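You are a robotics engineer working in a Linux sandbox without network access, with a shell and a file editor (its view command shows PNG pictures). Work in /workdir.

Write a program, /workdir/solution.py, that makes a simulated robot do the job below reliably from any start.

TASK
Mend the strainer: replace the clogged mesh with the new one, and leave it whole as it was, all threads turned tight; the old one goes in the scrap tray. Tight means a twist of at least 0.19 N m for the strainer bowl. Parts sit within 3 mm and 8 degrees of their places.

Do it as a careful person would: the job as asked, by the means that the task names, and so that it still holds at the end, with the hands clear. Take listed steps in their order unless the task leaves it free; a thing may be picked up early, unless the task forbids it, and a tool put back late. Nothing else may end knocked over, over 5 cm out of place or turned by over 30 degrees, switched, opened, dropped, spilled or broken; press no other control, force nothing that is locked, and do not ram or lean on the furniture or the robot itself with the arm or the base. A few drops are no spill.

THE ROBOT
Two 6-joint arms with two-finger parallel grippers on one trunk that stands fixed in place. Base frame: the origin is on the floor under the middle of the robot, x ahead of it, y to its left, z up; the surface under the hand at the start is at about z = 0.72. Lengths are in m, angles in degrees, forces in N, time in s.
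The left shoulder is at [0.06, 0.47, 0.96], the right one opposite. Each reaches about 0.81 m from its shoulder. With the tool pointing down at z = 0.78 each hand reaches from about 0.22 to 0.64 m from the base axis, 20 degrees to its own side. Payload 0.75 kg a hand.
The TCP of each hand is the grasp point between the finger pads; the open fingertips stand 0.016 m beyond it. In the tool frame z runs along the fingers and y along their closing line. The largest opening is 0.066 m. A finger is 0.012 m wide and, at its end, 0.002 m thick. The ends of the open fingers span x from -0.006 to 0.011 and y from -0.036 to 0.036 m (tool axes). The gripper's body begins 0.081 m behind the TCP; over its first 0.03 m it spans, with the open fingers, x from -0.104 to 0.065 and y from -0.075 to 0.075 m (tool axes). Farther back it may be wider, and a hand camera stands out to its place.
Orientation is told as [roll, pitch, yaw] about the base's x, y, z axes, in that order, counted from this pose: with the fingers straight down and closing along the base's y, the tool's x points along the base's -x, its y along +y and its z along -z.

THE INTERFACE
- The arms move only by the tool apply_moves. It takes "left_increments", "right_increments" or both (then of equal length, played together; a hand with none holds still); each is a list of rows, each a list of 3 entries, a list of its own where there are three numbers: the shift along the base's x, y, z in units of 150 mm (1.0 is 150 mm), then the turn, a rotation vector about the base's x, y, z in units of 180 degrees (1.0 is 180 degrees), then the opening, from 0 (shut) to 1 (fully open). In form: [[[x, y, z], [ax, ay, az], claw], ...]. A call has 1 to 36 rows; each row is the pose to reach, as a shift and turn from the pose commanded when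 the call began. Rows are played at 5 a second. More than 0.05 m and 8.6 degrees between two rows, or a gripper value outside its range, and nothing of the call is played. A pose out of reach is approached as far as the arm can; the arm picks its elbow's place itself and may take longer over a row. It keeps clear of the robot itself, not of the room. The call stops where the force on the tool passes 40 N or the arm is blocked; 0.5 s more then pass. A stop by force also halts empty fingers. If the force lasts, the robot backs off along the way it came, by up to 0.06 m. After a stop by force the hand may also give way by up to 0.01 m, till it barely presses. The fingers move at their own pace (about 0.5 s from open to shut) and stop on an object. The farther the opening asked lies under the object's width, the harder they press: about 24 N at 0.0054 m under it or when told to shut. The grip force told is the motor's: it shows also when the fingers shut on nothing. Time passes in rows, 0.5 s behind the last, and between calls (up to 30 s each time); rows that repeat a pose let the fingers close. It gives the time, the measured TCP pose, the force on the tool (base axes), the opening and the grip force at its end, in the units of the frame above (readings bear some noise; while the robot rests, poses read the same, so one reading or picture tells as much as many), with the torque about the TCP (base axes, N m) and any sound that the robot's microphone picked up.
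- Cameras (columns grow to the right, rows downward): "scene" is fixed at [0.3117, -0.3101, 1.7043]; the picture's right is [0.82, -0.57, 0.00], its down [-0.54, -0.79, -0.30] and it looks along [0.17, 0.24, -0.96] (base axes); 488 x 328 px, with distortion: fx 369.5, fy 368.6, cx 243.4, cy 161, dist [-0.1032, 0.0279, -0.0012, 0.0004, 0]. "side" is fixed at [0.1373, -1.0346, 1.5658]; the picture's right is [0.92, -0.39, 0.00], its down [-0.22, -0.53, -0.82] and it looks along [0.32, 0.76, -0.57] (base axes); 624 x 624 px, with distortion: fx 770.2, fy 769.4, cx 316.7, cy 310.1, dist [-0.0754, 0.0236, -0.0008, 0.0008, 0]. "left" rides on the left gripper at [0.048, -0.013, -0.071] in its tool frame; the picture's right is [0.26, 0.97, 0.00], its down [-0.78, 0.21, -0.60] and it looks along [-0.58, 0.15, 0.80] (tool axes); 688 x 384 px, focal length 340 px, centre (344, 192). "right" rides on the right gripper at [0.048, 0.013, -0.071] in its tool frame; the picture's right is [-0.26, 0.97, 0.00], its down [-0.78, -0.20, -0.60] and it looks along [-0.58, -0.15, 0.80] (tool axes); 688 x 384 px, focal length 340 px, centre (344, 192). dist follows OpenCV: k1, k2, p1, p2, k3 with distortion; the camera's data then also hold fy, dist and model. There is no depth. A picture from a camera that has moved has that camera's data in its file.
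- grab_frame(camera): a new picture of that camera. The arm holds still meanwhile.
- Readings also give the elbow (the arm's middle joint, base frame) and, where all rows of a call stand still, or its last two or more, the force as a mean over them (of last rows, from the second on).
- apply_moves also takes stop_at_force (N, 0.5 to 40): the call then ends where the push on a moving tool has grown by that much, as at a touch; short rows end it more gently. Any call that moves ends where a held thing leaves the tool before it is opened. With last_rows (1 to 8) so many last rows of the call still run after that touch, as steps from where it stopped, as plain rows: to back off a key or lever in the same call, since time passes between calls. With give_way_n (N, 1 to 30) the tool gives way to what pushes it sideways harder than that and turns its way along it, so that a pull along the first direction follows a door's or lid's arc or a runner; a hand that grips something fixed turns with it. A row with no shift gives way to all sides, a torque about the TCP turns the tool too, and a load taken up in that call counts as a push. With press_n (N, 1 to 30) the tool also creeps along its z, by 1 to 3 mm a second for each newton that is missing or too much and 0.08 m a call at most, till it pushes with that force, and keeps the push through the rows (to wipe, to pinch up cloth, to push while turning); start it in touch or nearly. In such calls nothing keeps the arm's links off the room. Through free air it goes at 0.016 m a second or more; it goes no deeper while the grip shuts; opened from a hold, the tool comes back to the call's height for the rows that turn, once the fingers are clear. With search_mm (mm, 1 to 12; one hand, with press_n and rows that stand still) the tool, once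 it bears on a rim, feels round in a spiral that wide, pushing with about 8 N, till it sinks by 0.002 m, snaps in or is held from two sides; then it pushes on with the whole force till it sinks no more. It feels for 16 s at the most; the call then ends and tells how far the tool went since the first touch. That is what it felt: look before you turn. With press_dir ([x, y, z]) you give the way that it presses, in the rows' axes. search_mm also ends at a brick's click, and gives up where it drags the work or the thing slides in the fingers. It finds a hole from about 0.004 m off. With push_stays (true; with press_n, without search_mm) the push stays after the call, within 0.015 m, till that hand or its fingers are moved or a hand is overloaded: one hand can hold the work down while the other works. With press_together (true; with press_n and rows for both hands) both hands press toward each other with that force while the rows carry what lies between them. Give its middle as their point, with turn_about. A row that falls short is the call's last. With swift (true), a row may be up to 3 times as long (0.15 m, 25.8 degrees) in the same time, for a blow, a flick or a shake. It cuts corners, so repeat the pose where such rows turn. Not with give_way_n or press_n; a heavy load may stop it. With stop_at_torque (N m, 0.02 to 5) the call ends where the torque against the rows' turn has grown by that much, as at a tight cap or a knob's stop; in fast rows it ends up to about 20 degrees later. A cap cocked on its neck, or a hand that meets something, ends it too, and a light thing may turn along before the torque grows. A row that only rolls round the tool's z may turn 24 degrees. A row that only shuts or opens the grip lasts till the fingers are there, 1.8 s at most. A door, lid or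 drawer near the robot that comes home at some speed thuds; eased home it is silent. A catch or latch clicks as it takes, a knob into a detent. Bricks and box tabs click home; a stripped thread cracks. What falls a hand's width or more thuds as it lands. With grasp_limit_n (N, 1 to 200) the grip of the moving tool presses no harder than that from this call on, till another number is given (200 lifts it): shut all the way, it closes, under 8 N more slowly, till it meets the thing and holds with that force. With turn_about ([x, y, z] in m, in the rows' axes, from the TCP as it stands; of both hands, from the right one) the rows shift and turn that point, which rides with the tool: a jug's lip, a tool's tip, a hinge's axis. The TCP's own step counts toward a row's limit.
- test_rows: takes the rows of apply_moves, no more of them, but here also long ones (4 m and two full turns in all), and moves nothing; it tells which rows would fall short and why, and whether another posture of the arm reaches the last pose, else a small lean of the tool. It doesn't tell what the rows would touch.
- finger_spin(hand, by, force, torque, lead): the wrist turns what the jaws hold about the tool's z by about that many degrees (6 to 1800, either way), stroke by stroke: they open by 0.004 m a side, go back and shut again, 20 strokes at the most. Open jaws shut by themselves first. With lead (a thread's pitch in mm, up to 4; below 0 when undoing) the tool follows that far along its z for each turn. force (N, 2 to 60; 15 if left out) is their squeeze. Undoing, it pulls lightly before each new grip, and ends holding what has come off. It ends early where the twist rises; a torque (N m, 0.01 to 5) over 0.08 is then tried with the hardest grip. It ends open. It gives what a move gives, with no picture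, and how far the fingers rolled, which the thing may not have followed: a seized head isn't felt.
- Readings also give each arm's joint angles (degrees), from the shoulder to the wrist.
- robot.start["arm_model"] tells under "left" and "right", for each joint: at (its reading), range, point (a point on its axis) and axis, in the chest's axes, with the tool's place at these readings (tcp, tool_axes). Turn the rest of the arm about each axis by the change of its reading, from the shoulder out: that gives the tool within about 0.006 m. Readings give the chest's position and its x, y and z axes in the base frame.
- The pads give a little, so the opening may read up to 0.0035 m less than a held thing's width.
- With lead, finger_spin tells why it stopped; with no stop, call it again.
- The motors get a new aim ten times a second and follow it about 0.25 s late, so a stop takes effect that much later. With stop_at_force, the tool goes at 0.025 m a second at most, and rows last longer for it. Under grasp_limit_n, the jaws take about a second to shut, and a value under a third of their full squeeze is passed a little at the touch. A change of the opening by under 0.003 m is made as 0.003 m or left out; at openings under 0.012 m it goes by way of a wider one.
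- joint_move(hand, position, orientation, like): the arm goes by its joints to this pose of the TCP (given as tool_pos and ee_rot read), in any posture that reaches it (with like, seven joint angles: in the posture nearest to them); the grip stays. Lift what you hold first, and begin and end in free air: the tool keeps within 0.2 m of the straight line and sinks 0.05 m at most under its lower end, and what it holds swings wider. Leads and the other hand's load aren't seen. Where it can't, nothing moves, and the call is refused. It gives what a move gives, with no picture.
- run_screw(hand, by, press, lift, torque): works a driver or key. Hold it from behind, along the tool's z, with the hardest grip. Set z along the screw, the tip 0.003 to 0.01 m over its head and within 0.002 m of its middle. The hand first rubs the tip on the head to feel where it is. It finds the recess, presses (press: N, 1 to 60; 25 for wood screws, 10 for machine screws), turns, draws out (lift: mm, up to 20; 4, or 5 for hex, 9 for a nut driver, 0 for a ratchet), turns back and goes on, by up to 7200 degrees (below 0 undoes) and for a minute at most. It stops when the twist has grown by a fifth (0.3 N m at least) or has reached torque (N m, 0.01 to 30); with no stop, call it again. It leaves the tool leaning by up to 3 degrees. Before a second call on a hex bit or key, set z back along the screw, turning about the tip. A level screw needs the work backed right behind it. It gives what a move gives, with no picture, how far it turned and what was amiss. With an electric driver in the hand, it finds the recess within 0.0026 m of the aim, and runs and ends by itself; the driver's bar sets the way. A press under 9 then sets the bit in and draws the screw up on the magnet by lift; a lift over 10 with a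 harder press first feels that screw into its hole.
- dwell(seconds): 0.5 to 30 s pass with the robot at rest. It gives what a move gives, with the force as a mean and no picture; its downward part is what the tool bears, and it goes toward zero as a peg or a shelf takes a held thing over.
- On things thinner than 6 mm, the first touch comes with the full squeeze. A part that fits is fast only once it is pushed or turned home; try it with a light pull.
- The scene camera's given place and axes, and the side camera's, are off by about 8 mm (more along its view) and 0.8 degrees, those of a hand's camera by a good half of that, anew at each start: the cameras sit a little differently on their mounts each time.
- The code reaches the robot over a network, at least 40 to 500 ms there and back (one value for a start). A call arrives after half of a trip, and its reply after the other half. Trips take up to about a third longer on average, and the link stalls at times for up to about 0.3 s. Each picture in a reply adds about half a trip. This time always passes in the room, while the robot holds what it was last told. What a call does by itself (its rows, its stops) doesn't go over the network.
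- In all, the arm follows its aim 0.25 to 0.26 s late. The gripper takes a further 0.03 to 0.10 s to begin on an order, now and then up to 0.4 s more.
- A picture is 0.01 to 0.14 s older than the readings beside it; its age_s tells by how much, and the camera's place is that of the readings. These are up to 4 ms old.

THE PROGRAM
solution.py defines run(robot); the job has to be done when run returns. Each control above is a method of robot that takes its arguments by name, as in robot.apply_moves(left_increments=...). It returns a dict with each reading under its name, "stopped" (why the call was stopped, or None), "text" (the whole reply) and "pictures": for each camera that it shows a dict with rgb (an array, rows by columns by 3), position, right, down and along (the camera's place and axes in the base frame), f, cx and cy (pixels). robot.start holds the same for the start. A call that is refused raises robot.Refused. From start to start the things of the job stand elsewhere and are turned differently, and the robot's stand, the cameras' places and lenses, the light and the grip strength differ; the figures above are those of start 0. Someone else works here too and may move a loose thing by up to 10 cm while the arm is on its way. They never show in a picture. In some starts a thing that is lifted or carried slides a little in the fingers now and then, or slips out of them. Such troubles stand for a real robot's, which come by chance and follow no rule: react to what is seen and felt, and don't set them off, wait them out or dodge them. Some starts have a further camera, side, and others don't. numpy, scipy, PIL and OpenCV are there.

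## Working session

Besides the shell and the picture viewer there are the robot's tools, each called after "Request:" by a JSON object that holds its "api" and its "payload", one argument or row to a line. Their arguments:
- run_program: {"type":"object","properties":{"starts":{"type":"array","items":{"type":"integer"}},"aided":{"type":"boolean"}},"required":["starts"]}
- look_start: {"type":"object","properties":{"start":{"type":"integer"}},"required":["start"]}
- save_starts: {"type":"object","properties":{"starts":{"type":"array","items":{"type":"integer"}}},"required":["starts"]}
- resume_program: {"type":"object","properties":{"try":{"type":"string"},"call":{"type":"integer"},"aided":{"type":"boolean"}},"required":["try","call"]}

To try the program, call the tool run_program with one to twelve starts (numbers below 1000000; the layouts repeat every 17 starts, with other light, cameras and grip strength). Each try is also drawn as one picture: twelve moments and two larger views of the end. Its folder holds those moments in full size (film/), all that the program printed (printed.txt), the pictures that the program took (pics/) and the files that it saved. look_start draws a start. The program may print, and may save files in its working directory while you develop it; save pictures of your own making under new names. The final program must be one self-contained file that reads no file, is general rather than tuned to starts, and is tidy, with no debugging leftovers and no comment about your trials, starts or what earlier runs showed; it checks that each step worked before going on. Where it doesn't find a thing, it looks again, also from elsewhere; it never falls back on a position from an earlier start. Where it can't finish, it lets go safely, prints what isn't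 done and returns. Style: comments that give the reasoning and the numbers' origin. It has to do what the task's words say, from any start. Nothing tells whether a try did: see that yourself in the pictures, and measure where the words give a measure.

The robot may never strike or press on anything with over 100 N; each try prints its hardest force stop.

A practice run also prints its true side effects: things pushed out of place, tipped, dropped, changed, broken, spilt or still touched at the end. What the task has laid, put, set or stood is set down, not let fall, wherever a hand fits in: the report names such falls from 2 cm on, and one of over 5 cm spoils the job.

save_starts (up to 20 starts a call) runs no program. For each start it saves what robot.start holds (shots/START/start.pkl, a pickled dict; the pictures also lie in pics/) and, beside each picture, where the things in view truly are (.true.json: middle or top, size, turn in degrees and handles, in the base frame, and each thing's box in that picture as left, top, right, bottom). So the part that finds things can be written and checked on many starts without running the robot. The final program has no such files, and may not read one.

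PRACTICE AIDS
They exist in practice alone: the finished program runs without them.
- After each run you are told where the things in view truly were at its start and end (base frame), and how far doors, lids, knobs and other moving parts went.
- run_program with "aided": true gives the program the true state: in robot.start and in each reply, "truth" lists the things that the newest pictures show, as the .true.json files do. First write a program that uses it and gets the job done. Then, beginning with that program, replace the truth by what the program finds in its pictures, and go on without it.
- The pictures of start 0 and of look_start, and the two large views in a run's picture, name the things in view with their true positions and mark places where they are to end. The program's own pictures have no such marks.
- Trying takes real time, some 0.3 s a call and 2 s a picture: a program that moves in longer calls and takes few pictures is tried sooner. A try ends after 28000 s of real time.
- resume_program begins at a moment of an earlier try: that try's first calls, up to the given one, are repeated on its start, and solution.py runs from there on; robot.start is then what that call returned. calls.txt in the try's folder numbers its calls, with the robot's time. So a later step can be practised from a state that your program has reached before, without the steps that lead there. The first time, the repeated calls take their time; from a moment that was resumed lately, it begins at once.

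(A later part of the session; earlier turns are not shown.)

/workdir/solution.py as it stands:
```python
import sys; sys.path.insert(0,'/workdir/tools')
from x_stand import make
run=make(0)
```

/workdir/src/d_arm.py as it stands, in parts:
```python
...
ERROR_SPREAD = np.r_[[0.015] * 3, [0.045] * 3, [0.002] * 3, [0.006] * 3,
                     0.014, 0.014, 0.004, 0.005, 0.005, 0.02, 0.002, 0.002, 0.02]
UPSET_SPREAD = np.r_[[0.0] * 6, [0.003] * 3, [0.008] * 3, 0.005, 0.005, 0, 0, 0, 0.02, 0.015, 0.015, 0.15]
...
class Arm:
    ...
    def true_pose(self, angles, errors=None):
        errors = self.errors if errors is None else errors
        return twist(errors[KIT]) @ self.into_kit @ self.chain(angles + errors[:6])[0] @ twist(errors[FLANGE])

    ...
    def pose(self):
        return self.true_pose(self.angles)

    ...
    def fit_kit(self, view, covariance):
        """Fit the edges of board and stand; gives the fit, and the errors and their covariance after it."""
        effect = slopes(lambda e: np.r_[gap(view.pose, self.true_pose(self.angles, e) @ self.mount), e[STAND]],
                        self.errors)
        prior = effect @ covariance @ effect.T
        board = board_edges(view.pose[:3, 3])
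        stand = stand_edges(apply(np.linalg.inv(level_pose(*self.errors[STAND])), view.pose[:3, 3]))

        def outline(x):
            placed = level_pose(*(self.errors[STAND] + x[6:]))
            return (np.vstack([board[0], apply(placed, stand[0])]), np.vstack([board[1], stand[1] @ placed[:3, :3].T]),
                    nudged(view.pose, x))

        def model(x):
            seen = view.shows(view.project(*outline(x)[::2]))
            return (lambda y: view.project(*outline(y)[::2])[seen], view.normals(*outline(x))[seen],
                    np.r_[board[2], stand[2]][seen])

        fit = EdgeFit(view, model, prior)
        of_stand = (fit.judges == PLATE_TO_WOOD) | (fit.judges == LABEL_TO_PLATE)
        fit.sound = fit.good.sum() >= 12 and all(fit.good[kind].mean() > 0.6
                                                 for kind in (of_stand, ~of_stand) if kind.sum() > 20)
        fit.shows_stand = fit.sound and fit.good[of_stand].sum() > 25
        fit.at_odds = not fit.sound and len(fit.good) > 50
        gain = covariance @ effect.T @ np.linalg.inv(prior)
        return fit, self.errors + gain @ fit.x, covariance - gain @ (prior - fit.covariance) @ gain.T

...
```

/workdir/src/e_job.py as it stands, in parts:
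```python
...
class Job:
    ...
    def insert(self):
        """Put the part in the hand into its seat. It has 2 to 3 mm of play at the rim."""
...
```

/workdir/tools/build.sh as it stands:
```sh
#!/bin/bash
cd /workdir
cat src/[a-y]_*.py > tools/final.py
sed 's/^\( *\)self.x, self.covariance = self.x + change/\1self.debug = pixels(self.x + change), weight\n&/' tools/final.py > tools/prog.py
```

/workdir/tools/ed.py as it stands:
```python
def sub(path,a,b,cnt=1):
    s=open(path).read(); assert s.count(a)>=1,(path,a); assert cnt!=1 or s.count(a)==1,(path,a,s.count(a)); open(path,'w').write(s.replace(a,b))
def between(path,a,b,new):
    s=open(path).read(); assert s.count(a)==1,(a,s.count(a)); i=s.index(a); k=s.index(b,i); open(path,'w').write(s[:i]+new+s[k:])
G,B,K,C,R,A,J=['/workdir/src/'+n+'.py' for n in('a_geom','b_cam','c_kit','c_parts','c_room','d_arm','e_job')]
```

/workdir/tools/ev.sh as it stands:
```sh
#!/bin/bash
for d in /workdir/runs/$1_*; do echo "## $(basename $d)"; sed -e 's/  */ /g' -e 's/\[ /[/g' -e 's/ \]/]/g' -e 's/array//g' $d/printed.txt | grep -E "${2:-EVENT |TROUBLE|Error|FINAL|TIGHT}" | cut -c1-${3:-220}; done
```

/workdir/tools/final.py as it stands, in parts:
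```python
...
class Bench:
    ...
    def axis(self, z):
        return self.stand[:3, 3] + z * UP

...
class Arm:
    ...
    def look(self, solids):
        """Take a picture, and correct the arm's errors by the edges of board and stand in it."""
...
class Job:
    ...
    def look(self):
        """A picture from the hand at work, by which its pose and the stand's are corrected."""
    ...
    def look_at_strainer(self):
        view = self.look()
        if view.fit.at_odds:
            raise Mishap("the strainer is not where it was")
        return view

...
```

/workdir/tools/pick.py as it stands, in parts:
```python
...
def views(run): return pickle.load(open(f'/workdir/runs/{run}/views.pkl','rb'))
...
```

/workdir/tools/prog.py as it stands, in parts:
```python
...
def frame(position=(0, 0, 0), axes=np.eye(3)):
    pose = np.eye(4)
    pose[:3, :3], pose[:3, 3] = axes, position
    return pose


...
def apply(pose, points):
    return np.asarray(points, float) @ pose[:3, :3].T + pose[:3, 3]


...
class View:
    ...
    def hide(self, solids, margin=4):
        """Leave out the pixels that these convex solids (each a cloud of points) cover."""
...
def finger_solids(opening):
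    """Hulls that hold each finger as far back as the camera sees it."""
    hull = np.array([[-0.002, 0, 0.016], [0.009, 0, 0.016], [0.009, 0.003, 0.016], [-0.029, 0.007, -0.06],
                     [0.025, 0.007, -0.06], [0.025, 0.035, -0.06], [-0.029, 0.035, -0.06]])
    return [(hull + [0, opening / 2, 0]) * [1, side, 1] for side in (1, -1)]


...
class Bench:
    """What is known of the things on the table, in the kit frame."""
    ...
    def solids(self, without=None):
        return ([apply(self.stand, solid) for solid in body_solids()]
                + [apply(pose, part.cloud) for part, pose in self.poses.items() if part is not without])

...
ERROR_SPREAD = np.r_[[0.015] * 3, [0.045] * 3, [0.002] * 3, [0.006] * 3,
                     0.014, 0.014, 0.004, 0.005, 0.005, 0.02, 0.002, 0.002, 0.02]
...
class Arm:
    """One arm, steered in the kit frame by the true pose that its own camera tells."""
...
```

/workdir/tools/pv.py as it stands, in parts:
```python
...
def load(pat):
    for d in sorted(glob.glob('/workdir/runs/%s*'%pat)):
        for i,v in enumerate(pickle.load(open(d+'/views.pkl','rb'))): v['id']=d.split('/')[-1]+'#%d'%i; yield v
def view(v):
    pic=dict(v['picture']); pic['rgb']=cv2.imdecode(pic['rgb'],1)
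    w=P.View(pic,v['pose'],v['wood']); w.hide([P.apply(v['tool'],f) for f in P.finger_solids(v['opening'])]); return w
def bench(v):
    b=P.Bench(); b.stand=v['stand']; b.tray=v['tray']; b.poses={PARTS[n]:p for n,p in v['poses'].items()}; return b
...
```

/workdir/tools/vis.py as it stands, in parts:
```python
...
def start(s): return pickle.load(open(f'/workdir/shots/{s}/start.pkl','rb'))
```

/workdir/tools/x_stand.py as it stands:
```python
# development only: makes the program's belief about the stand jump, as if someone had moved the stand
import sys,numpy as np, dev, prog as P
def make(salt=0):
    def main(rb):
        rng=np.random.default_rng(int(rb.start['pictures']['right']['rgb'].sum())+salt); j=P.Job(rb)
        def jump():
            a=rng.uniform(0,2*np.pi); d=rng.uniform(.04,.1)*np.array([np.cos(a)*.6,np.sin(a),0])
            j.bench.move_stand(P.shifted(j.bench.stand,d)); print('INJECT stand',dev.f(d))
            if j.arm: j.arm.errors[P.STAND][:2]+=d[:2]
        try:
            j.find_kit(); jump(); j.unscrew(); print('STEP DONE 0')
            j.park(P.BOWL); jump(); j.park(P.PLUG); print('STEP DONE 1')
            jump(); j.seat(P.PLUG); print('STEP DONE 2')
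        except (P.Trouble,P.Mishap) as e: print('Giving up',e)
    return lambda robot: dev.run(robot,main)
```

View /workdir/view/m.png

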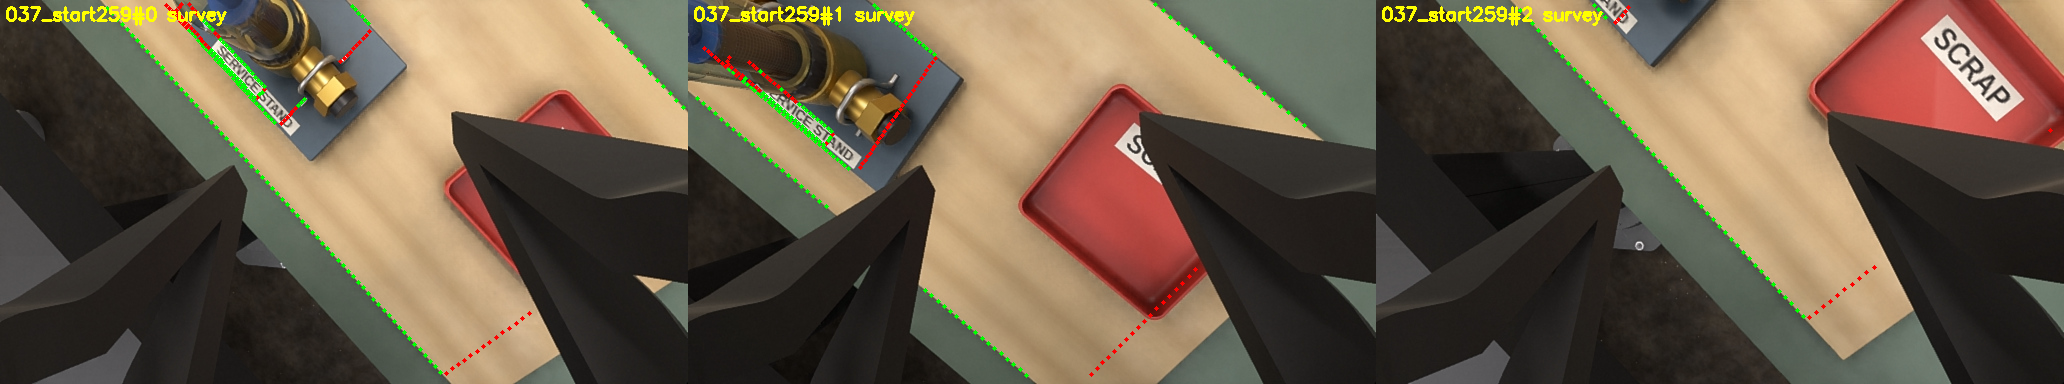

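```bash
cd /workdir; head -20 /tmp/p1.py; cat > /tmp/f1.py <<'E'
import sys; sys.path.insert(0,'/workdir/tools')
from pv import *
import time
class R: start=pickle.load(open('/workdir/shots/0/start.pkl','rb'))
arms={n:P.Arm(R,n) for n in('left','right')}
V=[]
for d in sorted(glob.glob('/workdir/runs/03[03567]_*')):
    try: vs=pickle.load(open(d+'/views.pkl','rb'))
    except: continue
    if '259' in d: continue
    for h in('left','right'): V.append(next(v for v in vs if v['hand']==h))
V=V[::2][:14]+V[1::2][14:28]
rng=np.random.default_rng(0)
def setup(v,off):
    a=arms[v['hand']]; a.angles=v['angles']; a.mount=v['mount']; a.into_kit=np.eye(4)
    e=v['errors'].copy(); e[P.KIT]=0; a.errors=e
    a.into_kit=P.frame(off)@v['tool']@np.linalg.inv(a.pose)
    a.errors=np.zeros(21); a.errors[P.STAND]=0
    w=view(v); w.pose=a.pose@a.mount
    w.hide([P.apply(a.pose,f) for f in P.finger_solids(.066)]+P.Bench().solids()); return a,w
for sig in (.014,.025,.04):
  for dy in (0,.03,.045,.06):
    res=[]; rng=np.random.default_rng(0); t=time.time()
    for v in V:
        a,w=setup(v,[rng.normal()*.012,dy*rng.choice([-1,1]),0])
        s=P.ERROR_SPREAD.copy(); s[13]=sig; s[12]=min(sig,.018)
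        fit,e,c=a.fit_kit(w,np.diag(s**2))
        res.append((np.linalg.norm((a.true_pose(a.angles,e)-v['tool'])[:3,3]),fit.good.mean()))
    r=np.array(res); ok=r[:,0]<.005
    print(sig,dy,'ok',ok.sum(),'/',len(r),'min share ok %.2f'%r[ok,1].min(),'max share bad',r[~ok,1].max(initial=0).round(2),'t %.2f'%((time.time()-t)/len(r)),flush=True)
E
python3 /tmp/f1.py
```

```text
import sys,time; sys.path.insert(0,'/workdir/tools')
from pv import *
P.Arm.find_mount=lambda s,p:None
class R: start=pickle.load(open('/workdir/shots/0/start.pkl','rb'))
LAY={0:(.513,-.08),1:(.413,-.03),2:(.463,-.08),3:(.413,-.13),9:(.463,-.03),10:(.463,.07)}
bare=pickle.load(open('/workdir/runs/027_start136/bare.pkl','rb'))
def job(l):
    j=P.Job(R)
    for a in j.arms: a.into_kit=P.frame([-LAY[l][0],-LAY[l][1],0])
    j.bench.tray=P.frame([.07,-.25,0]); j.bench.bare=bare.copy(); return j
def fake_carry(j,log):
    def carry(part,spots,put,done):
        for _ in range(6):
            if done(): return
            pose=j.bench.poses[part]; lies=P.tilt_of(pose)>=25
            direct=not lies and j.plan(part,spots,[])
            places=j.parking(part,pose[:3,3] if lies else j.bench.axis(0))
            way=direct or j.plan(part,places,[])
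            if not way: log.append('ROOM'); j.make_room(part); continue
            arm,grip,op,tilt=way; take=j.bench.poses.pop(part)@grip
0.014 0 ok 27 / 28 min share ok 0.98 max share bad 0.96 t 0.07
0.014 0.03 ok 28 / 28 min share ok 0.98 max share bad 0.0 t 0.07
0.014 0.045 ok 25 / 28 min share ok 0.93 max share bad 0.66 t 0.08
0.014 0.06 ok 18 / 28 min share ok 0.97 max share bad 0.7 t 0.08
0.025 0 ok 28 / 28 min share ok 0.98 max share bad 0.0 t 0.08
0.025 0.03 ok 28 / 28 min share ok 0.98 max share bad 0.0 t 0.09
0.025 0.045 ok 26 / 28 min share ok 0.98 max share bad 0.85 t 0.09
0.025 0.06 ok 24 / 28 min share ok 0.96 max share bad 0.67 t 0.09
0.04 0 ok 28 / 28 min share ok 0.96 max share bad 0.0 t 0.09
0.04 0.03 ok 28 / 28 min share ok 0.97 max share bad 0.0 t 0.09
0.04 0.045 ok 28 / 28 min share ok 0.98 max share bad 0.0 t 0.08
0.04 0.06 ok 26 / 28 min share ok 0.96 max share bad 0.54 t 0.08
```

```bash
cd /workdir; cat > /tmp/e4.py <<'E'
import sys; sys.path.insert(0,'/workdir/tools')
from ed import *
sub(A,'0.014, 0.014, 0.004, 0.005','0.018, 0.04, 0.004, 0.005')
between(A,'        fit.sound = fit.good.sum() >= 12','        fit.shows_stand','''        # Slid along the board, an outline still matches by its long edges, three quarters of it.
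        # A first look, which has nothing else to go by, must find more than that.
        fit.sound = (fit.good.sum() >= max(12, 0.85 * len(fit.good) * (self.last_look is None))
                     and all(fit.good[kind].mean() > 0.6 for kind in (of_stand, ~of_stand) if kind.sum() > 20))
''')
E
python3 /tmp/e4.py; tools/build.sh; sed -i 's/for sig in (.014,.025,.04)/for sig in (.04,)/; s/for dy in (0,.03,.045,.06)/for dy in (0,.02,.04,.06)/; s/^V=V\[::2\].*//' /tmp/f1.py; python3 /tmp/f1.py
```

```text
0.04 0 ok 62 / 62 min share ok 0.96 max share bad 0.0 t 0.08
0.04 0.02 ok 62 / 62 min share ok 0.98 max share bad 0.0 t 0.08
0.04 0.04 ok 60 / 62 min share ok 0.96 max share bad 0.84 t 0.08
0.04 0.06 ok 57 / 62 min share ok 0.95 max share bad 0.78 t 0.08
```

Request:
{"api": "run_program", "payload": {
  "starts": [256,257,259],
  "aided": true
}}

```text
start 256: the program ran to its end; ended at 577 s after 190 calls; force stops 0; side effects: none; picture: runs/038_start256/film.png
truly, at the start (base frame, m): new mesh middle [0.405, 0.122, 0.765], turned -11.0 degrees; mesh plug middle [0.413, -0.03, 0.852], turned -90.0 degrees; strainer bowl middle [0.413, -0.03, 0.831], turned -90.0 degrees; clogged mesh middle [0.413, -0.03, 0.815], turned -90.0 degrees; scrap tray top [0.483, -0.28, 0.736], turned -90.0 degrees; strainer stand middle [0.413, -0.03, 0.765], turned -90.0 degrees; strainer kit board middle [0.453, -0.03, 0.732], turned -90.0 degrees; scrap tray middle [0.483, -0.28, 0.744], turned -90.0 degrees
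truly, at the end (base frame, m): new mesh middle [0.405, 0.123, 0.765], turned -11.0 degrees; mesh plug middle [0.379, -0.024, 0.852], turned 41.0 degrees; strainer bowl middle [0.43, -0.161, 0.776], turned -65.0 degrees; clogged mesh middle [0.379, -0.024, 0.815], turned -113.0 degrees; scrap tray top [0.483, -0.28, 0.736], turned -90.0 degrees; strainer stand middle [0.378, -0.024, 0.765], turned -110.0 degrees; strainer kit board middle [0.453, -0.029, 0.732], turned -90.0 degrees; scrap tray middle [0.483, -0.28, 0.744], turned -90.0 degrees; blue thermometer middle [0.548, 0.474, 0.743], turned -90.0 degrees; red thermometer middle [0.548, 0.546, 0.743], turned -90.0 degrees; blue valve cap middle [0.533, 0.615, 0.735], turned -90.0 degrees; square parts block middle [0.579, 0.51, 0.733], turned -90.0 degrees; air vent middle [0.61, 0.474, 0.762], turned -90.0 degrees; air vent middle [0.61, 0.546, 0.762], turned -90.0 degrees; blue valve cap middle [0.533, 0.68, 0.735], turned -90.0 degrees; leaflet middle [0.764, -0.128, 0.853], turned -88.0 degrees

start 257: the program ran to its end; ended at 512 s after 168 calls; force stops 0; side effects: none; picture: runs/038_start257/film.png
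truly, at the start (base frame, m): new mesh middle [0.553, 0.086, 0.765], turned 95.0 degrees; mesh plug middle [0.463, -0.08, 0.852], turned -90.0 degrees; strainer bowl middle [0.463, -0.08, 0.831], turned -90.0 degrees; clogged mesh middle [0.463, -0.08, 0.815], turned -90.0 degrees; scrap tray top [0.533, -0.33, 0.736], turned -90.0 degrees; strainer stand middle [0.463, -0.08, 0.765], turned -90.0 degrees; strainer kit board middle [0.503, -0.08, 0.732], turned -90.0 degrees; scrap tray middle [0.533, -0.33, 0.744], turned -90.0 degrees
truly, at the end (base frame, m): new mesh middle [0.553, 0.086, 0.765], turned 95.0 degrees; mesh plug middle [0.463, -0.079, 0.852], turned -163.0 degrees; strainer bowl middle [0.465, -0.21, 0.776], turned -39.0 degrees; clogged mesh middle [0.464, -0.079, 0.815], turned -90.0 degrees; scrap tray top [0.533, -0.33, 0.736], turned -90.0 degrees; strainer stand middle [0.463, -0.08, 0.765], turned -90.0 degrees; strainer kit board middle [0.503, -0.08, 0.732], turned -90.0 degrees; scrap tray middle [0.533, -0.33, 0.744], turned -90.0 degrees; leaflet middle [0.822, -0.059, 0.853], turned -103.0 degrees; red thermometer middle [0.598, 0.496, 0.743], turned -90.0 degrees; blue valve cap middle [0.583, 0.565, 0.735], turned -90.0 degrees; blue thermometer middle [0.598, 0.424, 0.743], turned -90.0 degrees; blue valve cap middle [0.583, 0.63, 0.735], turned -90.0 degrees; square parts block middle [0.629, 0.46, 0.733], turned -90.0 degrees; air vent middle [0.66, 0.496, 0.762], turned -90.0 degrees; air vent middle [0.66, 0.424, 0.762], turned -90.0 degrees

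start 259: the program ran to its end; ended at 614 s after 198 calls; force stops 0; side effects: none; picture: runs/038_start259/film.png
truly, at the start (base frame, m): new mesh middle [0.428, 0.204, 0.765], turned 177.0 degrees; mesh plug middle [0.413, -0.03, 0.852], turned -90.0 degrees; strainer bowl middle [0.413, -0.03, 0.831], turned -90.0 degrees; clogged mesh middle [0.413, -0.03, 0.815], turned -90.0 degrees; scrap tray top [0.483, -0.28, 0.736], turned -90.0 degrees; strainer stand middle [0.413, -0.03, 0.765], turned -90.0 degrees; strainer kit board middle [0.453, -0.03, 0.732], turned -90.0 degrees; scrap tray middle [0.483, -0.28, 0.744], turned -90.0 degrees
truly, at the end (base frame, m): new mesh middle [0.428, 0.204, 0.765], turned 177.0 degrees; mesh plug middle [0.414, -0.029, 0.852], turned 169.0 degrees; strainer bowl middle [0.415, -0.16, 0.776], turned -34.0 degrees; clogged mesh middle [0.414, -0.029, 0.815], turned -90.0 degrees; scrap tray top [0.483, -0.28, 0.736], turned -90.0 degrees; strainer stand middle [0.413, -0.03, 0.765], turned -90.0 degrees; strainer kit board middle [0.453, -0.03, 0.732], turned -90.0 degrees; scrap tray middle [0.483, -0.28, 0.744], turned -90.0 degrees; blue thermometer middle [0.548, 0.474, 0.743], turned -90.0 degrees; red thermometer middle [0.548, 0.546, 0.743], turned -90.0 degrees; blue valve cap middle [0.533, 0.615, 0.735], turned -90.0 degrees; leaflet middle [0.772, 0.01, 0.853], turned -96.0 degrees; square parts block middle [0.579, 0.51, 0.733], turned -90.0 degrees; air vent middle [0.61, 0.474, 0.762], turned -90.0 degrees; air vent middle [0.61, 0.546, 0.762], turned -90.0 degrees; blue valve cap middle [0.533, 0.68, 0.735], turned -90.0 degrees
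```

```bash
cd /workdir; tools/ev.sh 038 'INJECT|STEP|PLAN|FOUND|Trying|Giving|CRASH|STOP|WATCH|UNSOUND|THREAD' 160; grep -A24 'INJECT stand' runs/038_start256/printed.txt | head -28 | cut -c1-150
```

```text
## 038_start256
 FOUND new mesh at [-8.3 151.5 764.6] tilt 0 err [-0.3 -0.5 -0.4] truetilt 0
INJECT stand [27.5 66.3 0.0]
Trying again: the fingers did not close on the bowl.
THREAD 1 (False, np.False_) turned 1500
STEP DONE 0
PLAN bowl right lean 0 roll -160 open 66 tilt 0 spot [18.0 -130.0 732.0]
look#28 c132 let_go right 70/87 UNSOUND chg [0.0 0.0 0.0] stand [-35.0 5.0] true [-35.0 5.0] -110.0
INJECT stand [31.9 -76.8 0.0]
PLAN plug right lean 0 roll -160 open 66 tilt 0 spot [82.0 -130.0 732.0]
look#33 c150 bring right 6/16 UNSOUND chg [0.0 0.0 0.0] stand [-34.9 5.9] true [-35.0 5.0] -110.0
look#34 c155 let_go right 0/6 UNSOUND chg [0.0 0.0 0.0] stand [-34.9 5.9] true [-35.0 5.0] -110.0
STEP DONE 1
INJECT stand [30.6 -62.1 0.0]
look#35 c160 survey right 67/91 UNSOUND chg [0.0 0.0 0.0] stand [-4.3 -56.2] true [-35.0 5.0] -110.0
PLAN plug right lean 6 roll -159 open 66 tilt 0 spot [-4.3 -56.2 840.0]
STEP DONE 2
## 038_start257
 FOUND new mesh at [90.5 165.0 764.5] tilt 0 err [0.5 -1.0 -0.5] truetilt 0
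INJECT stand [-26.7 -10.7 0.0]
THREAD 1 (False, np.False_) turned 1500
STEP DONE 0
PLAN bowl right lean 0 roll -160 open 66 tilt 0 spot [2.0 -130.0 732.0]
INJECT stand [-33.0 -9.1 0.0]
PLAN plug right lean 0 roll -160 open 66 tilt 0 spot [66.0 -130.0 732.0]
STEP DONE 1
INJECT stand [37.1 -14.2 0.0]
PLAN plug right lean 6 roll 159 open 66 tilt 0 spot [-0.3 1.0 840.0]
STEP DONE 2
## 038_start259
 FOUND new mesh at [15.0 234.0 764.3] tilt 0 err [0.0 0.0 -0.7] truetilt 0
INJECT stand [-12.6 96.3 0.0]
Trying again: the fingers did not close on the bowl.
THREAD 1 (False, np.False_) turned 1500
STEP DONE 0
PLAN bowl right lean 6 roll -159 open 66 tilt 0 spot [2.0 -130.0 732.0]
INJECT stand [20.9 -38.5 0.0]
PLAN plug right lean 0 roll -160 open 66 tilt 0 spot [-46.0 -194.0 732.0]
STEP DONE 1
INJECT stand [34.4 -46.7 0.0]
PLAN plug right lean 6 roll -62 open 66 tilt 0 spot [-0.5 -35.9 840.0]
STEP DONE 2
INJECT stand [27.5 66.3 0.0]
STROKES left lean 0 swing 150
    go c34 t131 travel [28.7 62.9 902.9] miss [0.2 0.4 -5.9] F [6.7 -6.9 0.3] w 0.0661 st 0.595 lag [-0.0 -1.9 -0.4] 
look#10 c36 look_at_strainer left 155/160 ok chg [2.3 1.7 -1.7] stand [1.4 -1.2] true [-0.0 0.0] -90.0
    go c37 t138 turn_bowl [3.4 -3.4 846.5] miss [-9.4 13.2 -2.5] F [-6.6 8.2 -2.0] w 0.0661 st 0.620 lag [-0.0 -1.8 -0.1] 
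    go c38 t145 turn_bowl [-1.5 -0.2 846.5] miss [-7.4 3.3 4.8] F [10.4 -17.6 5.0] w 0.0661 st 0.616 lag [-0.3 -0.7 -1.1] 
look#11 c39 turn_bowl left 14/15 ok chg [-0.1 1.1 -0.2] stand [1.4 -2.1] true [-23.0 -1.0] -104.0
    go c40 t147 settle [-1.4 -1.1 846.5] miss [-9.7 5.7 0.7] F [3.8 -8.5 -3.2] w 0.0661 st 0.618 lag [-0.2 -1.3 -1.0] 
    go c41 t151 settle [-1.4 -1.1 846.5] miss [-1.9 2.4 60.6] F [3.4 -3.9 -2.6] w 0.0661 st 0.618 lag [0.0 1.7 -9.3] 
    go c42 t155 settle [-1.4 -1.1 846.5] miss [-2.4 1.5 65.7] F [-1.1 0.7 -1.9] w 0.0661 st 0.618 lag [-0.1 3.2 -11.1] 
    go c43 t158 settle [-1.4 -1.1 846.5] miss [-3.7 3.7 45.9] F [-1.8 1.0 -1.7] w 0.0661 st 0.618 lag [-0.0 1.3 -6.2] 
Trying again: the fingers did not close on the bowl.
    go c46 t166 recover [-21.5 29.2 920.4] miss [-2.9 -1.4 -4.6] F [-5.5 7.1 -3.3] w 0.0658 st 0.585 lag [-0.2 -1.0 -1.4] 
    go c49 t188 travel [-107.3 524.5 992.5] miss [2.9 0.8 4.1] F [2.1 0.6 1.1] w 0.0658 st 0.343 lag [0.1 -0.3 -0.2] 
    go c51 t198 travel [-25.1 -46.5 927.5] miss [0.2 -0.8 -2.0] F [0.7 -1.0 -0.2] w 0.0661 st 0.443 lag [-0.1 -1.3 -0.2] 
look#12 c52 survey right 152/198 ok chg [0.5 -1.1 0.3] stand [-35.0 5.0] true [-35.0 5.0] -110.0
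  track bowl True 0.68 at [-34.3 4.3 831.7] tilt 0 err [0.7 -0.7 0.7] truetilt 0
STROKES right lean 0 swing 150
    go c54 t211 travel [-33.3 7.4 903.9] miss [0.1 -3.6 -6.1] F [-3.0 -4.8 -2.3] w 0.0661 st 0.573 lag [0.1 -1.7 -1.0] 
look#13 c55 look_at_strainer right 147/148 ok chg [1.9 -1.7 -0.2] stand [-35.1 3.8] true [-35.0 5.0] -110.0
    go c56 t215 turn_bowl [-33.4 6.3 846.5] miss [0.1 -0.3 0.4] F [-2.3 -4.0 -1.2] w 0.0661 st 0.560 lag [-0.0 -1.3 -0.9] 
    go c57 t222 turn_bowl [-35.4 0.9 846.5] miss [0.4 -0.0 -0.5] F [-3.3 -3.8 -1.2] w 0.0661 st 0.554 lag [0.1 -1.6 -0.5] 
look#14 c58 turn_bowl right 77/93 ok chg [0.6 -0.3 0.2] stand [-35.2 4.6] true [-35.0 5.0] -110.0
    go c59 t225 settle [-35.4 1.6 846.5] miss [-0.1 1.0 1.0] F [-1.6 -1.7 -2.5] w 0.0661 st 0.555 lag [-0.0 -1.5 -0.4] 
    go c60 t227 settle [-35.4 1.6 846.5] miss [-1.9 0.5 -1.2] F [-1.0 -1.7 -1.0] w 0.0661 st 0.555 lag [-0.0 -1.5 -0.4] 
--
INJECT stand [31.9 -76.8 0.0]
PLAN plug right lean 0 roll -160 open 66 tilt 0 spot [82.0 -130.0 732.0]
```

```bash
cd /workdir; cat > /tmp/e5.py <<'E'
import sys; sys.path.insert(0,'/workdir/tools')
from ed import *
sub(J,'''        view = self.look()
        if view.fit.at_odds:
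            raise''','''        """A look before going down on the strainer, which must stand where it was aimed for."""
        aimed, view = self.bench.axis(0), self.look()
        if view.fit.at_odds or np.linalg.norm(self.bench.axis(0) - aimed) > 0.01:
            raise''')
E
python3 /tmp/e5.py; tools/build.sh; awk 'length>120{print FILENAME":"FNR": "length}' src/*.py | tr '\n' ' '; python3 -m pyflakes tools/final.py 2>&1 | head; python3 - <<'E'
import re,ast
s=open('/workdir/tools/final.py').read()
t=ast.parse(s)
names=set()
for n in ast.walk(t):
    if isinstance(n,(ast.FunctionDef,ast.ClassDef)): names.add(n.name)
    elif isinstance(n,ast.Name) and isinstance(n.ctx,ast.Store): names.add(n.id)
    elif isinstance(n,ast.Attribute) and isinstance(n.ctx,ast.Store): names.add(n.attr)
    elif isinstance(n,ast.arg): names.add(n.arg)
loads=set()
for n in ast.walk(t):
    if isinstance(n,ast.Name) and isinstance(n.ctx,ast.Load): loads.add(n.id)
    elif isinstance(n,ast.Attribute) and isinstance(n.ctx,ast.Load): loads.add(n.attr)
print(sorted(names-loads))
E
cp tools/wrapper.txt solution.py
```

```text
src/b_cam.py:65: 125 src/b_cam.py:110: 127 src/b_cam.py:127: 121 src/c_parts.py:169: 123 src/c_parts.py:210: 122 src/c_room.py:31: 122 src/c_room.py:105: 125 src/c_room.py:131: 130 src/d_arm.py:230: 133 src/d_arm.py:237: 123 src/e_job.py:184: 128 src/e_job.py:270: 130 src/e_job.py:297: 130 src/e_job.py:302: 121 src/e_job.py:311: 132 src/e_job.py:331: 132 src/e_job.py:356: 124 src/e_job.py:464: 128 src/e_job.py:573: 125 src/e_job.py:576: 124 src/e_job.py:604: 129 src/e_job.py:612: 130 src/e_job.py:627: 132 src/e_job.py:646: 127 
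python3.13: No module named pyflakes
['_', '__init__', 'run']
```

Request:
{"api": "run_program", "payload": {
  "starts": [266,267,268,269,270,271,272,273,274,275,276,277],
  "aided": true
}}

```text
start 266: the program ran to its end; ended at 994 s after 338 calls; force stops 0; side effects: none; picture: runs/039_start266/film.png
truly, at the start (base frame, m): new mesh middle [0.464, 0.237, 0.765], turned 158.0 degrees; mesh plug middle [0.413, -0.03, 0.852], turned -90.0 degrees; strainer bowl middle [0.413, -0.03, 0.831], turned -90.0 degrees; clogged mesh middle [0.413, -0.03, 0.815], turned -90.0 degrees; scrap tray top [0.483, -0.28, 0.736], turned -90.0 degrees; strainer stand middle [0.413, -0.03, 0.765], turned -90.0 degrees; scrap tray middle [0.483, -0.28, 0.744], turned -90.0 degrees; strainer kit board middle [0.453, -0.03, 0.732], turned -90.0 degrees
truly, at the end (base frame, m): new mesh middle [0.413, -0.03, 0.815], turned 134.0 degrees; mesh plug middle [0.413, -0.03, 0.852], turned -160.0 degrees; strainer bowl middle [0.413, -0.03, 0.831], turned -39.0 degrees; clogged mesh middle [0.482, -0.277, 0.769], turned -118.0 degrees; scrap tray top [0.483, -0.28, 0.736], turned -90.0 degrees; blue thermometer middle [0.548, 0.474, 0.743], turned -90.0 degrees; red thermometer middle [0.548, 0.546, 0.743], turned -90.0 degrees; blue valve cap middle [0.533, 0.615, 0.735], turned -90.0 degrees; square parts block middle [0.579, 0.51, 0.733], turned -90.0 degrees; scrap tray middle [0.483, -0.28, 0.744], turned -90.0 degrees; air vent middle [0.61, 0.474, 0.762], turned -90.0 degrees; air vent middle [0.61, 0.546, 0.762], turned -90.0 degrees; blue valve cap middle [0.533, 0.68, 0.735], turned -90.0 degrees; blue valve cap middle [0.598,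 0.615, 0.735], turned -90.0 degrees; blue valve cap middle [0.598, 0.68, 0.735], turned -90.0 degrees

start 267: the program ran to its end; ended at 1320 s after 461 calls; force stops 0; side effects: none; picture: runs/039_start267/film.png
truly, at the start (base frame, m): new mesh middle [0.516, 0.119, 0.765], turned -72.0 degrees; mesh plug middle [0.463, -0.03, 0.852], turned -90.0 degrees; strainer bowl middle [0.463, -0.03, 0.831], turned -90.0 degrees; clogged mesh middle [0.463, -0.03, 0.815], turned -90.0 degrees; scrap tray top [0.533, -0.28, 0.736], turned -90.0 degrees; strainer stand middle [0.463, -0.03, 0.765], turned -90.0 degrees; strainer kit board middle [0.503, -0.03, 0.732], turned -90.0 degrees
truly, at the end (base frame, m): new mesh middle [0.464, -0.029, 0.815], turned -86.0 degrees; mesh plug middle [0.464, -0.029, 0.852], turned 174.0 degrees; strainer bowl middle [0.464, -0.029, 0.831], turned 138.0 degrees; clogged mesh middle [0.532, -0.277, 0.769], turned -116.0 degrees; scrap tray top [0.534, -0.279, 0.736], turned -90.0 degrees; blue thermometer middle [0.598, 0.474, 0.743], turned -90.0 degrees; red thermometer middle [0.598, 0.546, 0.743], turned -90.0 degrees; blue valve cap middle [0.583, 0.615, 0.735], turned -90.0 degrees; square parts block middle [0.629, 0.51, 0.733], turned -90.0 degrees; scrap tray middle [0.534, -0.279, 0.744], turned -90.0 degrees; air vent middle [0.66, 0.474, 0.762], turned -90.0 degrees; air vent middle [0.66, 0.546, 0.762], turned -90.0 degrees; blue valve cap middle [0.648, 0.615, 0.735], turned -90.0 degrees

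start 268: the program ran to its end; ended at 852 s after 325 calls; force stops 0; side effects: none; picture: runs/039_start268/film.png
truly, at the start (base frame, m): new mesh middle [0.366, 0.063, 0.765], turned -146.0 degrees; mesh plug middle [0.413, -0.13, 0.852], turned -90.0 degrees; strainer bowl middle [0.413, -0.13, 0.831], turned -90.0 degrees; clogged mesh middle [0.413, -0.13, 0.815], turned -90.0 degrees; scrap tray top [0.483, -0.38, 0.736], turned -90.0 degrees; scrap tray middle [0.483, -0.38, 0.744], turned -90.0 degrees; strainer stand middle [0.413, -0.13, 0.765], turned -90.0 degrees; strainer kit board middle [0.453, -0.13, 0.732], turned -90.0 degrees
truly, at the end (base frame, m): new mesh middle [0.413, -0.129, 0.815], turned -162.0 degrees; mesh plug middle [0.413, -0.129, 0.852], turned -89.0 degrees; strainer bowl middle [0.413, -0.13, 0.831], turned -41.0 degrees; clogged mesh middle [0.482, -0.377, 0.769], turned -123.0 degrees; scrap tray top [0.484, -0.38, 0.736], turned -90.0 degrees; scrap tray middle [0.484, -0.38, 0.744], turned -90.0 degrees; blue valve cap middle [0.533, 0.515, 0.735], turned -90.0 degrees; red thermometer middle [0.548, 0.446, 0.743], turned -90.0 degrees; blue thermometer middle [0.548, 0.374, 0.743], turned -90.0 degrees; air vent middle [0.61, 0.446, 0.762], turned -90.0 degrees; square parts block middle [0.579, 0.41, 0.733], turned -90.0 degrees; blue valve cap middle [0.598, 0.515, 0.735], turned -90.0 degrees; blue valve cap middle [0.598, 0.58, 0.735], turned -90.0 degrees; air vent middle [0.61, 0.374, 0.762], turned -90.0 degrees; red handle middle [0.661, 0.555, 0.73], turned -94.0 degrees

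start 269: the program ran to its end; ended at 1103 s after 397 calls; force stops 0; side effects: none; picture: runs/039_start269/film.png
truly, at the start (base frame, m): new mesh middle [0.478, 0.171, 0.765], turned 101.0 degrees; mesh plug middle [0.463, -0.08, 0.852], turned -90.0 degrees; strainer bowl middle [0.463, -0.08, 0.831], turned -90.0 degrees; clogged mesh middle [0.463, -0.08, 0.815], turned -90.0 degrees; scrap tray top [0.533, -0.33, 0.736], turned -90.0 degrees; strainer stand middle [0.463, -0.08, 0.765], turned -90.0 degrees; strainer kit board middle [0.503, -0.08, 0.732], turned -90.0 degrees; scrap tray middle [0.533, -0.33, 0.744], turned -90.0 degrees
truly, at the end (base frame, m): new mesh middle [0.463, -0.08, 0.815], turned 87.0 degrees; mesh plug middle [0.463, -0.08, 0.852], turned 13.0 degrees; strainer bowl middle [0.463, -0.08, 0.831], turned -180.0 degrees; clogged mesh middle [0.532, -0.327, 0.769], turned -128.0 degrees; scrap tray top [0.533, -0.33, 0.736], turned -90.0 degrees; scrap tray middle [0.533, -0.33, 0.744], turned -90.0 degrees; red thermometer middle [0.598, 0.496, 0.743], turned -90.0 degrees; blue valve cap middle [0.583, 0.565, 0.735], turned -90.0 degrees; blue thermometer middle [0.598, 0.424, 0.743], turned -90.0 degrees; blue valve cap middle [0.583, 0.63, 0.735], turned -90.0 degrees; square parts block middle [0.629, 0.46, 0.733], turned -90.0 degrees; air vent middle [0.66, 0.496, 0.762], turned -90.0 degrees; air vent middle [0.66, 0.424, 0.762], turned -90.0 degrees; blue valve cap middle [0.648, 0.565, 0.735], turned -90.0 degrees; blue valve cap middle [0.648, 0.63, 0.735], turned -90.0 degrees

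start 270: the program ran to its end; ended at 1003 s after 346 calls; force stops 0; side effects: none; picture: runs/039_start270/film.png
truly, at the start (base frame, m): new mesh middle [0.478, 0.123, 0.765], turned -132.0 degrees; mesh plug middle [0.413, -0.03, 0.852], turned -90.0 degrees; strainer bowl middle [0.413, -0.03, 0.831], turned -90.0 degrees; clogged mesh middle [0.413, -0.03, 0.815], turned -90.0 degrees; scrap tray top [0.483, -0.28, 0.736], turned -90.0 degrees; strainer stand middle [0.413, -0.03, 0.765], turned -90.0 degrees; strainer kit board middle [0.453, -0.03, 0.732], turned -90.0 degrees; scrap tray middle [0.483, -0.28, 0.744], turned -90.0 degrees
truly, at the end (base frame, m): new mesh middle [0.414, -0.03, 0.815], turned -148.0 degrees; mesh plug middle [0.413, -0.03, 0.852], turned 5.0 degrees; strainer bowl middle [0.413, -0.03, 0.831], turned -39.0 degrees; clogged mesh middle [0.482, -0.278, 0.769], turned -117.0 degrees; scrap tray top [0.483, -0.28, 0.736], turned -90.0 degrees; blue thermometer middle [0.548, 0.474, 0.743], turned -90.0 degrees; red thermometer middle [0.548, 0.546, 0.743], turned -90.0 degrees; blue valve cap middle [0.533, 0.615, 0.735], turned -90.0 degrees; square parts block middle [0.579, 0.51, 0.733], turned -90.0 degrees; scrap tray middle [0.483, -0.28, 0.744], turned -90.0 degrees; air vent middle [0.61, 0.474, 0.762], turned -90.0 degrees; air vent middle [0.61, 0.546, 0.762], turned -90.0 degrees; blue valve cap middle [0.533, 0.68, 0.735], turned -90.0 degrees; blue valve cap middle [0.598, 0.615, 0.735], turned -90.0 degrees; blue valve cap middle [0.598, 0.68, 0.735], turned -90.0 degrees

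start 271: the program ran to its end; ended at 918 s after 341 calls; force stops 0; side effects: none; picture: runs/039_start271/film.png
truly, at the start (base frame, m): new mesh middle [0.48, 0.043, 0.765], turned 107.0 degrees; mesh plug middle [0.463, -0.08, 0.852], turned -90.0 degrees; strainer bowl middle [0.463, -0.08, 0.831], turned -90.0 degrees; clogged mesh middle [0.463, -0.08, 0.815], turned -90.0 degrees; scrap tray top [0.533, -0.33, 0.736], turned -90.0 degrees; scrap tray middle [0.533, -0.33, 0.744], turned -90.0 degrees; strainer stand middle [0.463, -0.08, 0.765], turned -90.0 degrees; strainer kit board middle [0.503, -0.08, 0.732], turned -90.0 degrees
truly, at the end (base frame, m): new mesh middle [0.462, -0.08, 0.815], turned 94.0 degrees; mesh plug middle [0.462, -0.081, 0.852], turned 8.0 degrees; strainer bowl middle [0.463, -0.08, 0.831], turned -52.0 degrees; clogged mesh middle [0.532, -0.327, 0.769], turned -118.0 degrees; scrap tray top [0.533, -0.33, 0.736], turned -90.0 degrees; red thermometer middle [0.598, 0.496, 0.743], turned -90.0 degrees; scrap tray middle [0.533, -0.33, 0.744], turned -90.0 degrees; blue valve cap middle [0.583, 0.565, 0.735], turned -90.0 degrees; blue thermometer middle [0.598, 0.424, 0.743], turned -90.0 degrees; blue valve cap middle [0.583, 0.63, 0.735], turned -90.0 degrees; square parts block middle [0.629, 0.46, 0.733], turned -90.0 degrees; air vent middle [0.66, 0.496, 0.762], turned -90.0 degrees; air vent middle [0.66, 0.424, 0.762], turned -90.0 degrees; blue valve cap middle [0.648, 0.565, 0.735], turned -90.0 degrees; blue valve cap middle [0.648, 0.63, 0.735], turned -90.0 degrees

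start 272: the program ran to its end; ended at 1192 s after 457 calls; force stops 0; side effects: none; picture: runs/039_start272/film.png
truly, at the start (base frame, m): new mesh middle [0.463, 0.127, 0.765], turned 153.0 degrees; mesh plug middle [0.513, -0.08, 0.852], turned -90.0 degrees; strainer bowl middle [0.513, -0.08, 0.831], turned -90.0 degrees; clogged mesh middle [0.513, -0.08, 0.815], turned -90.0 degrees; scrap tray top [0.583, -0.33, 0.736], turned -90.0 degrees; scrap tray middle [0.583, -0.33, 0.744], turned -90.0 degrees; strainer stand middle [0.513, -0.08, 0.765], turned -90.0 degrees; strainer kit board middle [0.553, -0.08, 0.732], turned -90.0 degrees
truly, at the end (base frame, m): new mesh middle [0.515, -0.079, 0.815], turned 143.0 degrees; mesh plug middle [0.515, -0.078, 0.852], turned -87.0 degrees; strainer bowl middle [0.514, -0.079, 0.831], turned 88.0 degrees; clogged mesh middle [0.584, -0.329, 0.769], turned -116.0 degrees; scrap tray top [0.584, -0.329, 0.736], turned -90.0 degrees; scrap tray middle [0.584, -0.329, 0.744], turned -90.0 degrees; red thermometer middle [0.648, 0.496, 0.743], turned -90.0 degrees; blue thermometer middle [0.648, 0.424, 0.743], turned -90.0 degrees

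start 273: the program ran to its end; ended at 1087 s after 342 calls; force stops 0; side effects: none; picture: runs/039_start273/film.png
truly, at the start (base frame, m): new mesh middle [0.405, 0.122, 0.765], turned -11.0 degrees; mesh plug middle [0.413, -0.03, 0.852], turned -90.0 degrees; strainer bowl middle [0.413, -0.03, 0.831], turned -90.0 degrees; clogged mesh middle [0.413, -0.03, 0.815], turned -90.0 degrees; scrap tray top [0.483, -0.28, 0.736], turned -90.0 degrees; strainer stand middle [0.413, -0.03, 0.765], turned -90.0 degrees; strainer kit board middle [0.453, -0.03, 0.732], turned -90.0 degrees; scrap tray middle [0.483, -0.28, 0.744], turned -90.0 degrees
truly, at the end (base frame, m): new mesh middle [0.412, -0.03, 0.815], turned -26.0 degrees; mesh plug middle [0.412, -0.03, 0.852], turned 2.0 degrees; strainer bowl middle [0.413, -0.03, 0.831], turned -33.0 degrees; clogged mesh middle [0.482, -0.278, 0.769], turned -118.0 degrees; scrap tray top [0.483, -0.28, 0.736], turned -90.0 degrees; blue thermometer middle [0.548, 0.474, 0.743], turned -90.0 degrees; red thermometer middle [0.548, 0.546, 0.743], turned -90.0 degrees; blue valve cap middle [0.533, 0.615, 0.735], turned -90.0 degrees; scrap tray middle [0.483, -0.28, 0.744], turned -90.0 degrees; square parts block middle [0.579, 0.51, 0.733], turned -90.0 degrees; air vent middle [0.61, 0.474, 0.762], turned -90.0 degrees; air vent middle [0.61, 0.546, 0.762], turned -90.0 degrees; blue valve cap middle [0.533, 0.68, 0.735], turned -90.0 degrees; blue valve cap middle [0.598, 0.615, 0.735], turned -90.0 degrees; blue valve cap middle [0.598, 0.68, 0.735], turned -90.0 degrees

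start 274: the program ran to its end; ended at 1077 s after 346 calls; force stops 0; side effects: none; picture: runs/039_start274/film.png
truly, at the start (base frame, m): new mesh middle [0.553, 0.086, 0.765], turned 95.0 degrees; mesh plug middle [0.463, -0.08, 0.852], turned -90.0 degrees; strainer bowl middle [0.463, -0.08, 0.831], turned -90.0 degrees; clogged mesh middle [0.463, -0.08, 0.815], turned -90.0 degrees; scrap tray top [0.533, -0.33, 0.736], turned -90.0 degrees; strainer stand middle [0.463, -0.08, 0.765], turned -90.0 degrees; strainer kit board middle [0.503, -0.08, 0.732], turned -90.0 degrees; scrap tray middle [0.533, -0.33, 0.744], turned -90.0 degrees
truly, at the end (base frame, m): new mesh middle [0.464, -0.08, 0.815], turned 81.0 degrees; mesh plug middle [0.464, -0.08, 0.852], turned 7.0 degrees; strainer bowl middle [0.463, -0.08, 0.831], turned -31.0 degrees; clogged mesh middle [0.533, -0.327, 0.769], turned -118.0 degrees; scrap tray top [0.533, -0.33, 0.736], turned -90.0 degrees; scrap tray middle [0.533, -0.33, 0.744], turned -90.0 degrees; red thermometer middle [0.598, 0.496, 0.743], turned -90.0 degrees; blue valve cap middle [0.583, 0.565, 0.735], turned -90.0 degrees; blue thermometer middle [0.598, 0.424, 0.743], turned -90.0 degrees; blue valve cap middle [0.583, 0.63, 0.735], turned -90.0 degrees; square parts block middle [0.629, 0.46, 0.733], turned -90.0 degrees; air vent middle [0.66, 0.496, 0.762], turned -90.0 degrees; air vent middle [0.66, 0.424, 0.762], turned -90.0 degrees; blue valve cap middle [0.648, 0.565, 0.735], turned -90.0 degrees

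start 275: the program ran to its end; ended at 948 s after 352 calls; force stops 0; side effects: none; picture: runs/039_start275/film.png
truly, at the start (base frame, m): new mesh middle [0.495, 0.131, 0.765], turned -26.0 degrees; mesh plug middle [0.413, -0.13, 0.852], turned -90.0 degrees; strainer bowl middle [0.413, -0.13, 0.831], turned -90.0 degrees; clogged mesh middle [0.413, -0.13, 0.815], turned -90.0 degrees; scrap tray top [0.483, -0.38, 0.736], turned -90.0 degrees; strainer stand middle [0.413, -0.13, 0.765], turned -90.0 degrees; strainer kit board middle [0.453, -0.13, 0.732], turned -90.0 degrees; scrap tray middle [0.483, -0.38, 0.744], turned -90.0 degrees
truly, at the end (base frame, m): new mesh middle [0.413, -0.13, 0.815], turned -46.0 degrees; mesh plug middle [0.413, -0.129, 0.852], turned -89.0 degrees; strainer bowl middle [0.413, -0.13, 0.831], turned -60.0 degrees; clogged mesh middle [0.483, -0.378, 0.769], turned -122.0 degrees; scrap tray top [0.483, -0.38, 0.736], turned -90.0 degrees; scrap tray middle [0.483, -0.38, 0.744], turned -90.0 degrees; blue valve cap middle [0.533, 0.515, 0.735], turned -90.0 degrees; red thermometer middle [0.548, 0.446, 0.743], turned -90.0 degrees; blue valve cap middle [0.533, 0.58, 0.735], turned -90.0 degrees; blue thermometer middle [0.548, 0.374, 0.743], turned -90.0 degrees; air vent middle [0.61, 0.446, 0.762], turned -90.0 degrees; blue valve cap middle [0.598, 0.515, 0.735], turned -90.0 degrees; square parts block middle [0.579, 0.41, 0.733], turned -90.0 degrees; blue valve cap middle [0.598, 0.58, 0.735], turned -90.0 degrees; air vent middle [0.61, 0.374, 0.762], turned -90.0 degrees; red handle middle [0.661, 0.555, 0.73], turned -94.0 degrees

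start 276: the program ran to its end; ended at 935 s after 338 calls; force stops 0; side effects: none; picture: runs/039_start276/film.png
truly, at the start (base frame, m): new mesh middle [0.428, 0.204, 0.765], turned 177.0 degrees; mesh plug middle [0.413, -0.03, 0.852], turned -90.0 degrees; strainer bowl middle [0.413, -0.03, 0.831], turned -90.0 degrees; clogged mesh middle [0.413, -0.03, 0.815], turned -90.0 degrees; scrap tray top [0.483, -0.28, 0.736], turned -90.0 degrees; strainer stand middle [0.413, -0.03, 0.765], turned -90.0 degrees; strainer kit board middle [0.453, -0.03, 0.732], turned -90.0 degrees; scrap tray middle [0.483, -0.28, 0.744], turned -90.0 degrees
truly, at the end (base frame, m): new mesh middle [0.413, -0.03, 0.815], turned 157.0 degrees; mesh plug middle [0.413, -0.03, 0.852], turned 41.0 degrees; strainer bowl middle [0.413, -0.03, 0.831], turned -20.0 degrees; clogged mesh middle [0.483, -0.277, 0.769], turned -118.0 degrees; scrap tray top [0.483, -0.28, 0.736], turned -90.0 degrees; blue thermometer middle [0.548, 0.474, 0.743], turned -90.0 degrees; red thermometer middle [0.548, 0.546, 0.743], turned -90.0 degrees; square parts block middle [0.579, 0.51, 0.733], turned -90.0 degrees; air vent middle [0.61, 0.474, 0.762], turned -90.0 degrees; scrap tray middle [0.483, -0.28, 0.744], turned -90.0 degrees; air vent middle [0.61, 0.546, 0.762], turned -90.0 degrees; blue valve cap middle [0.598, 0.615, 0.735], turned -90.0 degrees

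start 277: the program ran to its end; ended at 986 s after 362 calls; force stops 0; side effects: none; picture: runs/039_start277/film.png
truly, at the start (base frame, m): new mesh middle [0.447, 0.204, 0.765], turned -56.0 degrees; mesh plug middle [0.463, -0.08, 0.852], turned -90.0 degrees; strainer bowl middle [0.463, -0.08, 0.831], turned -90.0 degrees; clogged mesh middle [0.463, -0.08, 0.815], turned -90.0 degrees; scrap tray top [0.533, -0.33, 0.736], turned -90.0 degrees; scrap tray middle [0.533, -0.33, 0.744], turned -90.0 degrees; strainer stand middle [0.463, -0.08, 0.765], turned -90.0 degrees; strainer kit board middle [0.503, -0.08, 0.732], turned -90.0 degrees
truly, at the end (base frame, m): new mesh middle [0.463, -0.079, 0.815], turned -77.0 degrees; mesh plug middle [0.463, -0.079, 0.852], turned -162.0 degrees; strainer bowl middle [0.463, -0.079, 0.831], turned -99.0 degrees; clogged mesh middle [0.532, -0.327, 0.769], turned -132.0 degrees; scrap tray top [0.533, -0.33, 0.736], turned -90.0 degrees; scrap tray middle [0.533, -0.33, 0.744], turned -90.0 degrees; red thermometer middle [0.598, 0.496, 0.743], turned -90.0 degrees; blue valve cap middle [0.583, 0.565, 0.735], turned -90.0 degrees; blue thermometer middle [0.598, 0.424, 0.743], turned -90.0 degrees; blue valve cap middle [0.583, 0.63, 0.735], turned -90.0 degrees; square parts block middle [0.629, 0.46, 0.733], turned -90.0 degrees; air vent middle [0.66, 0.496, 0.762], turned -90.0 degrees; air vent middle [0.66, 0.424, 0.762], turned -90.0 degrees; blue valve cap middle [0.648, 0.565, 0.735], turned -90.0 degrees; blue valve cap middle [0.648, 0.63, 0.735], turned -90.0 degrees
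```

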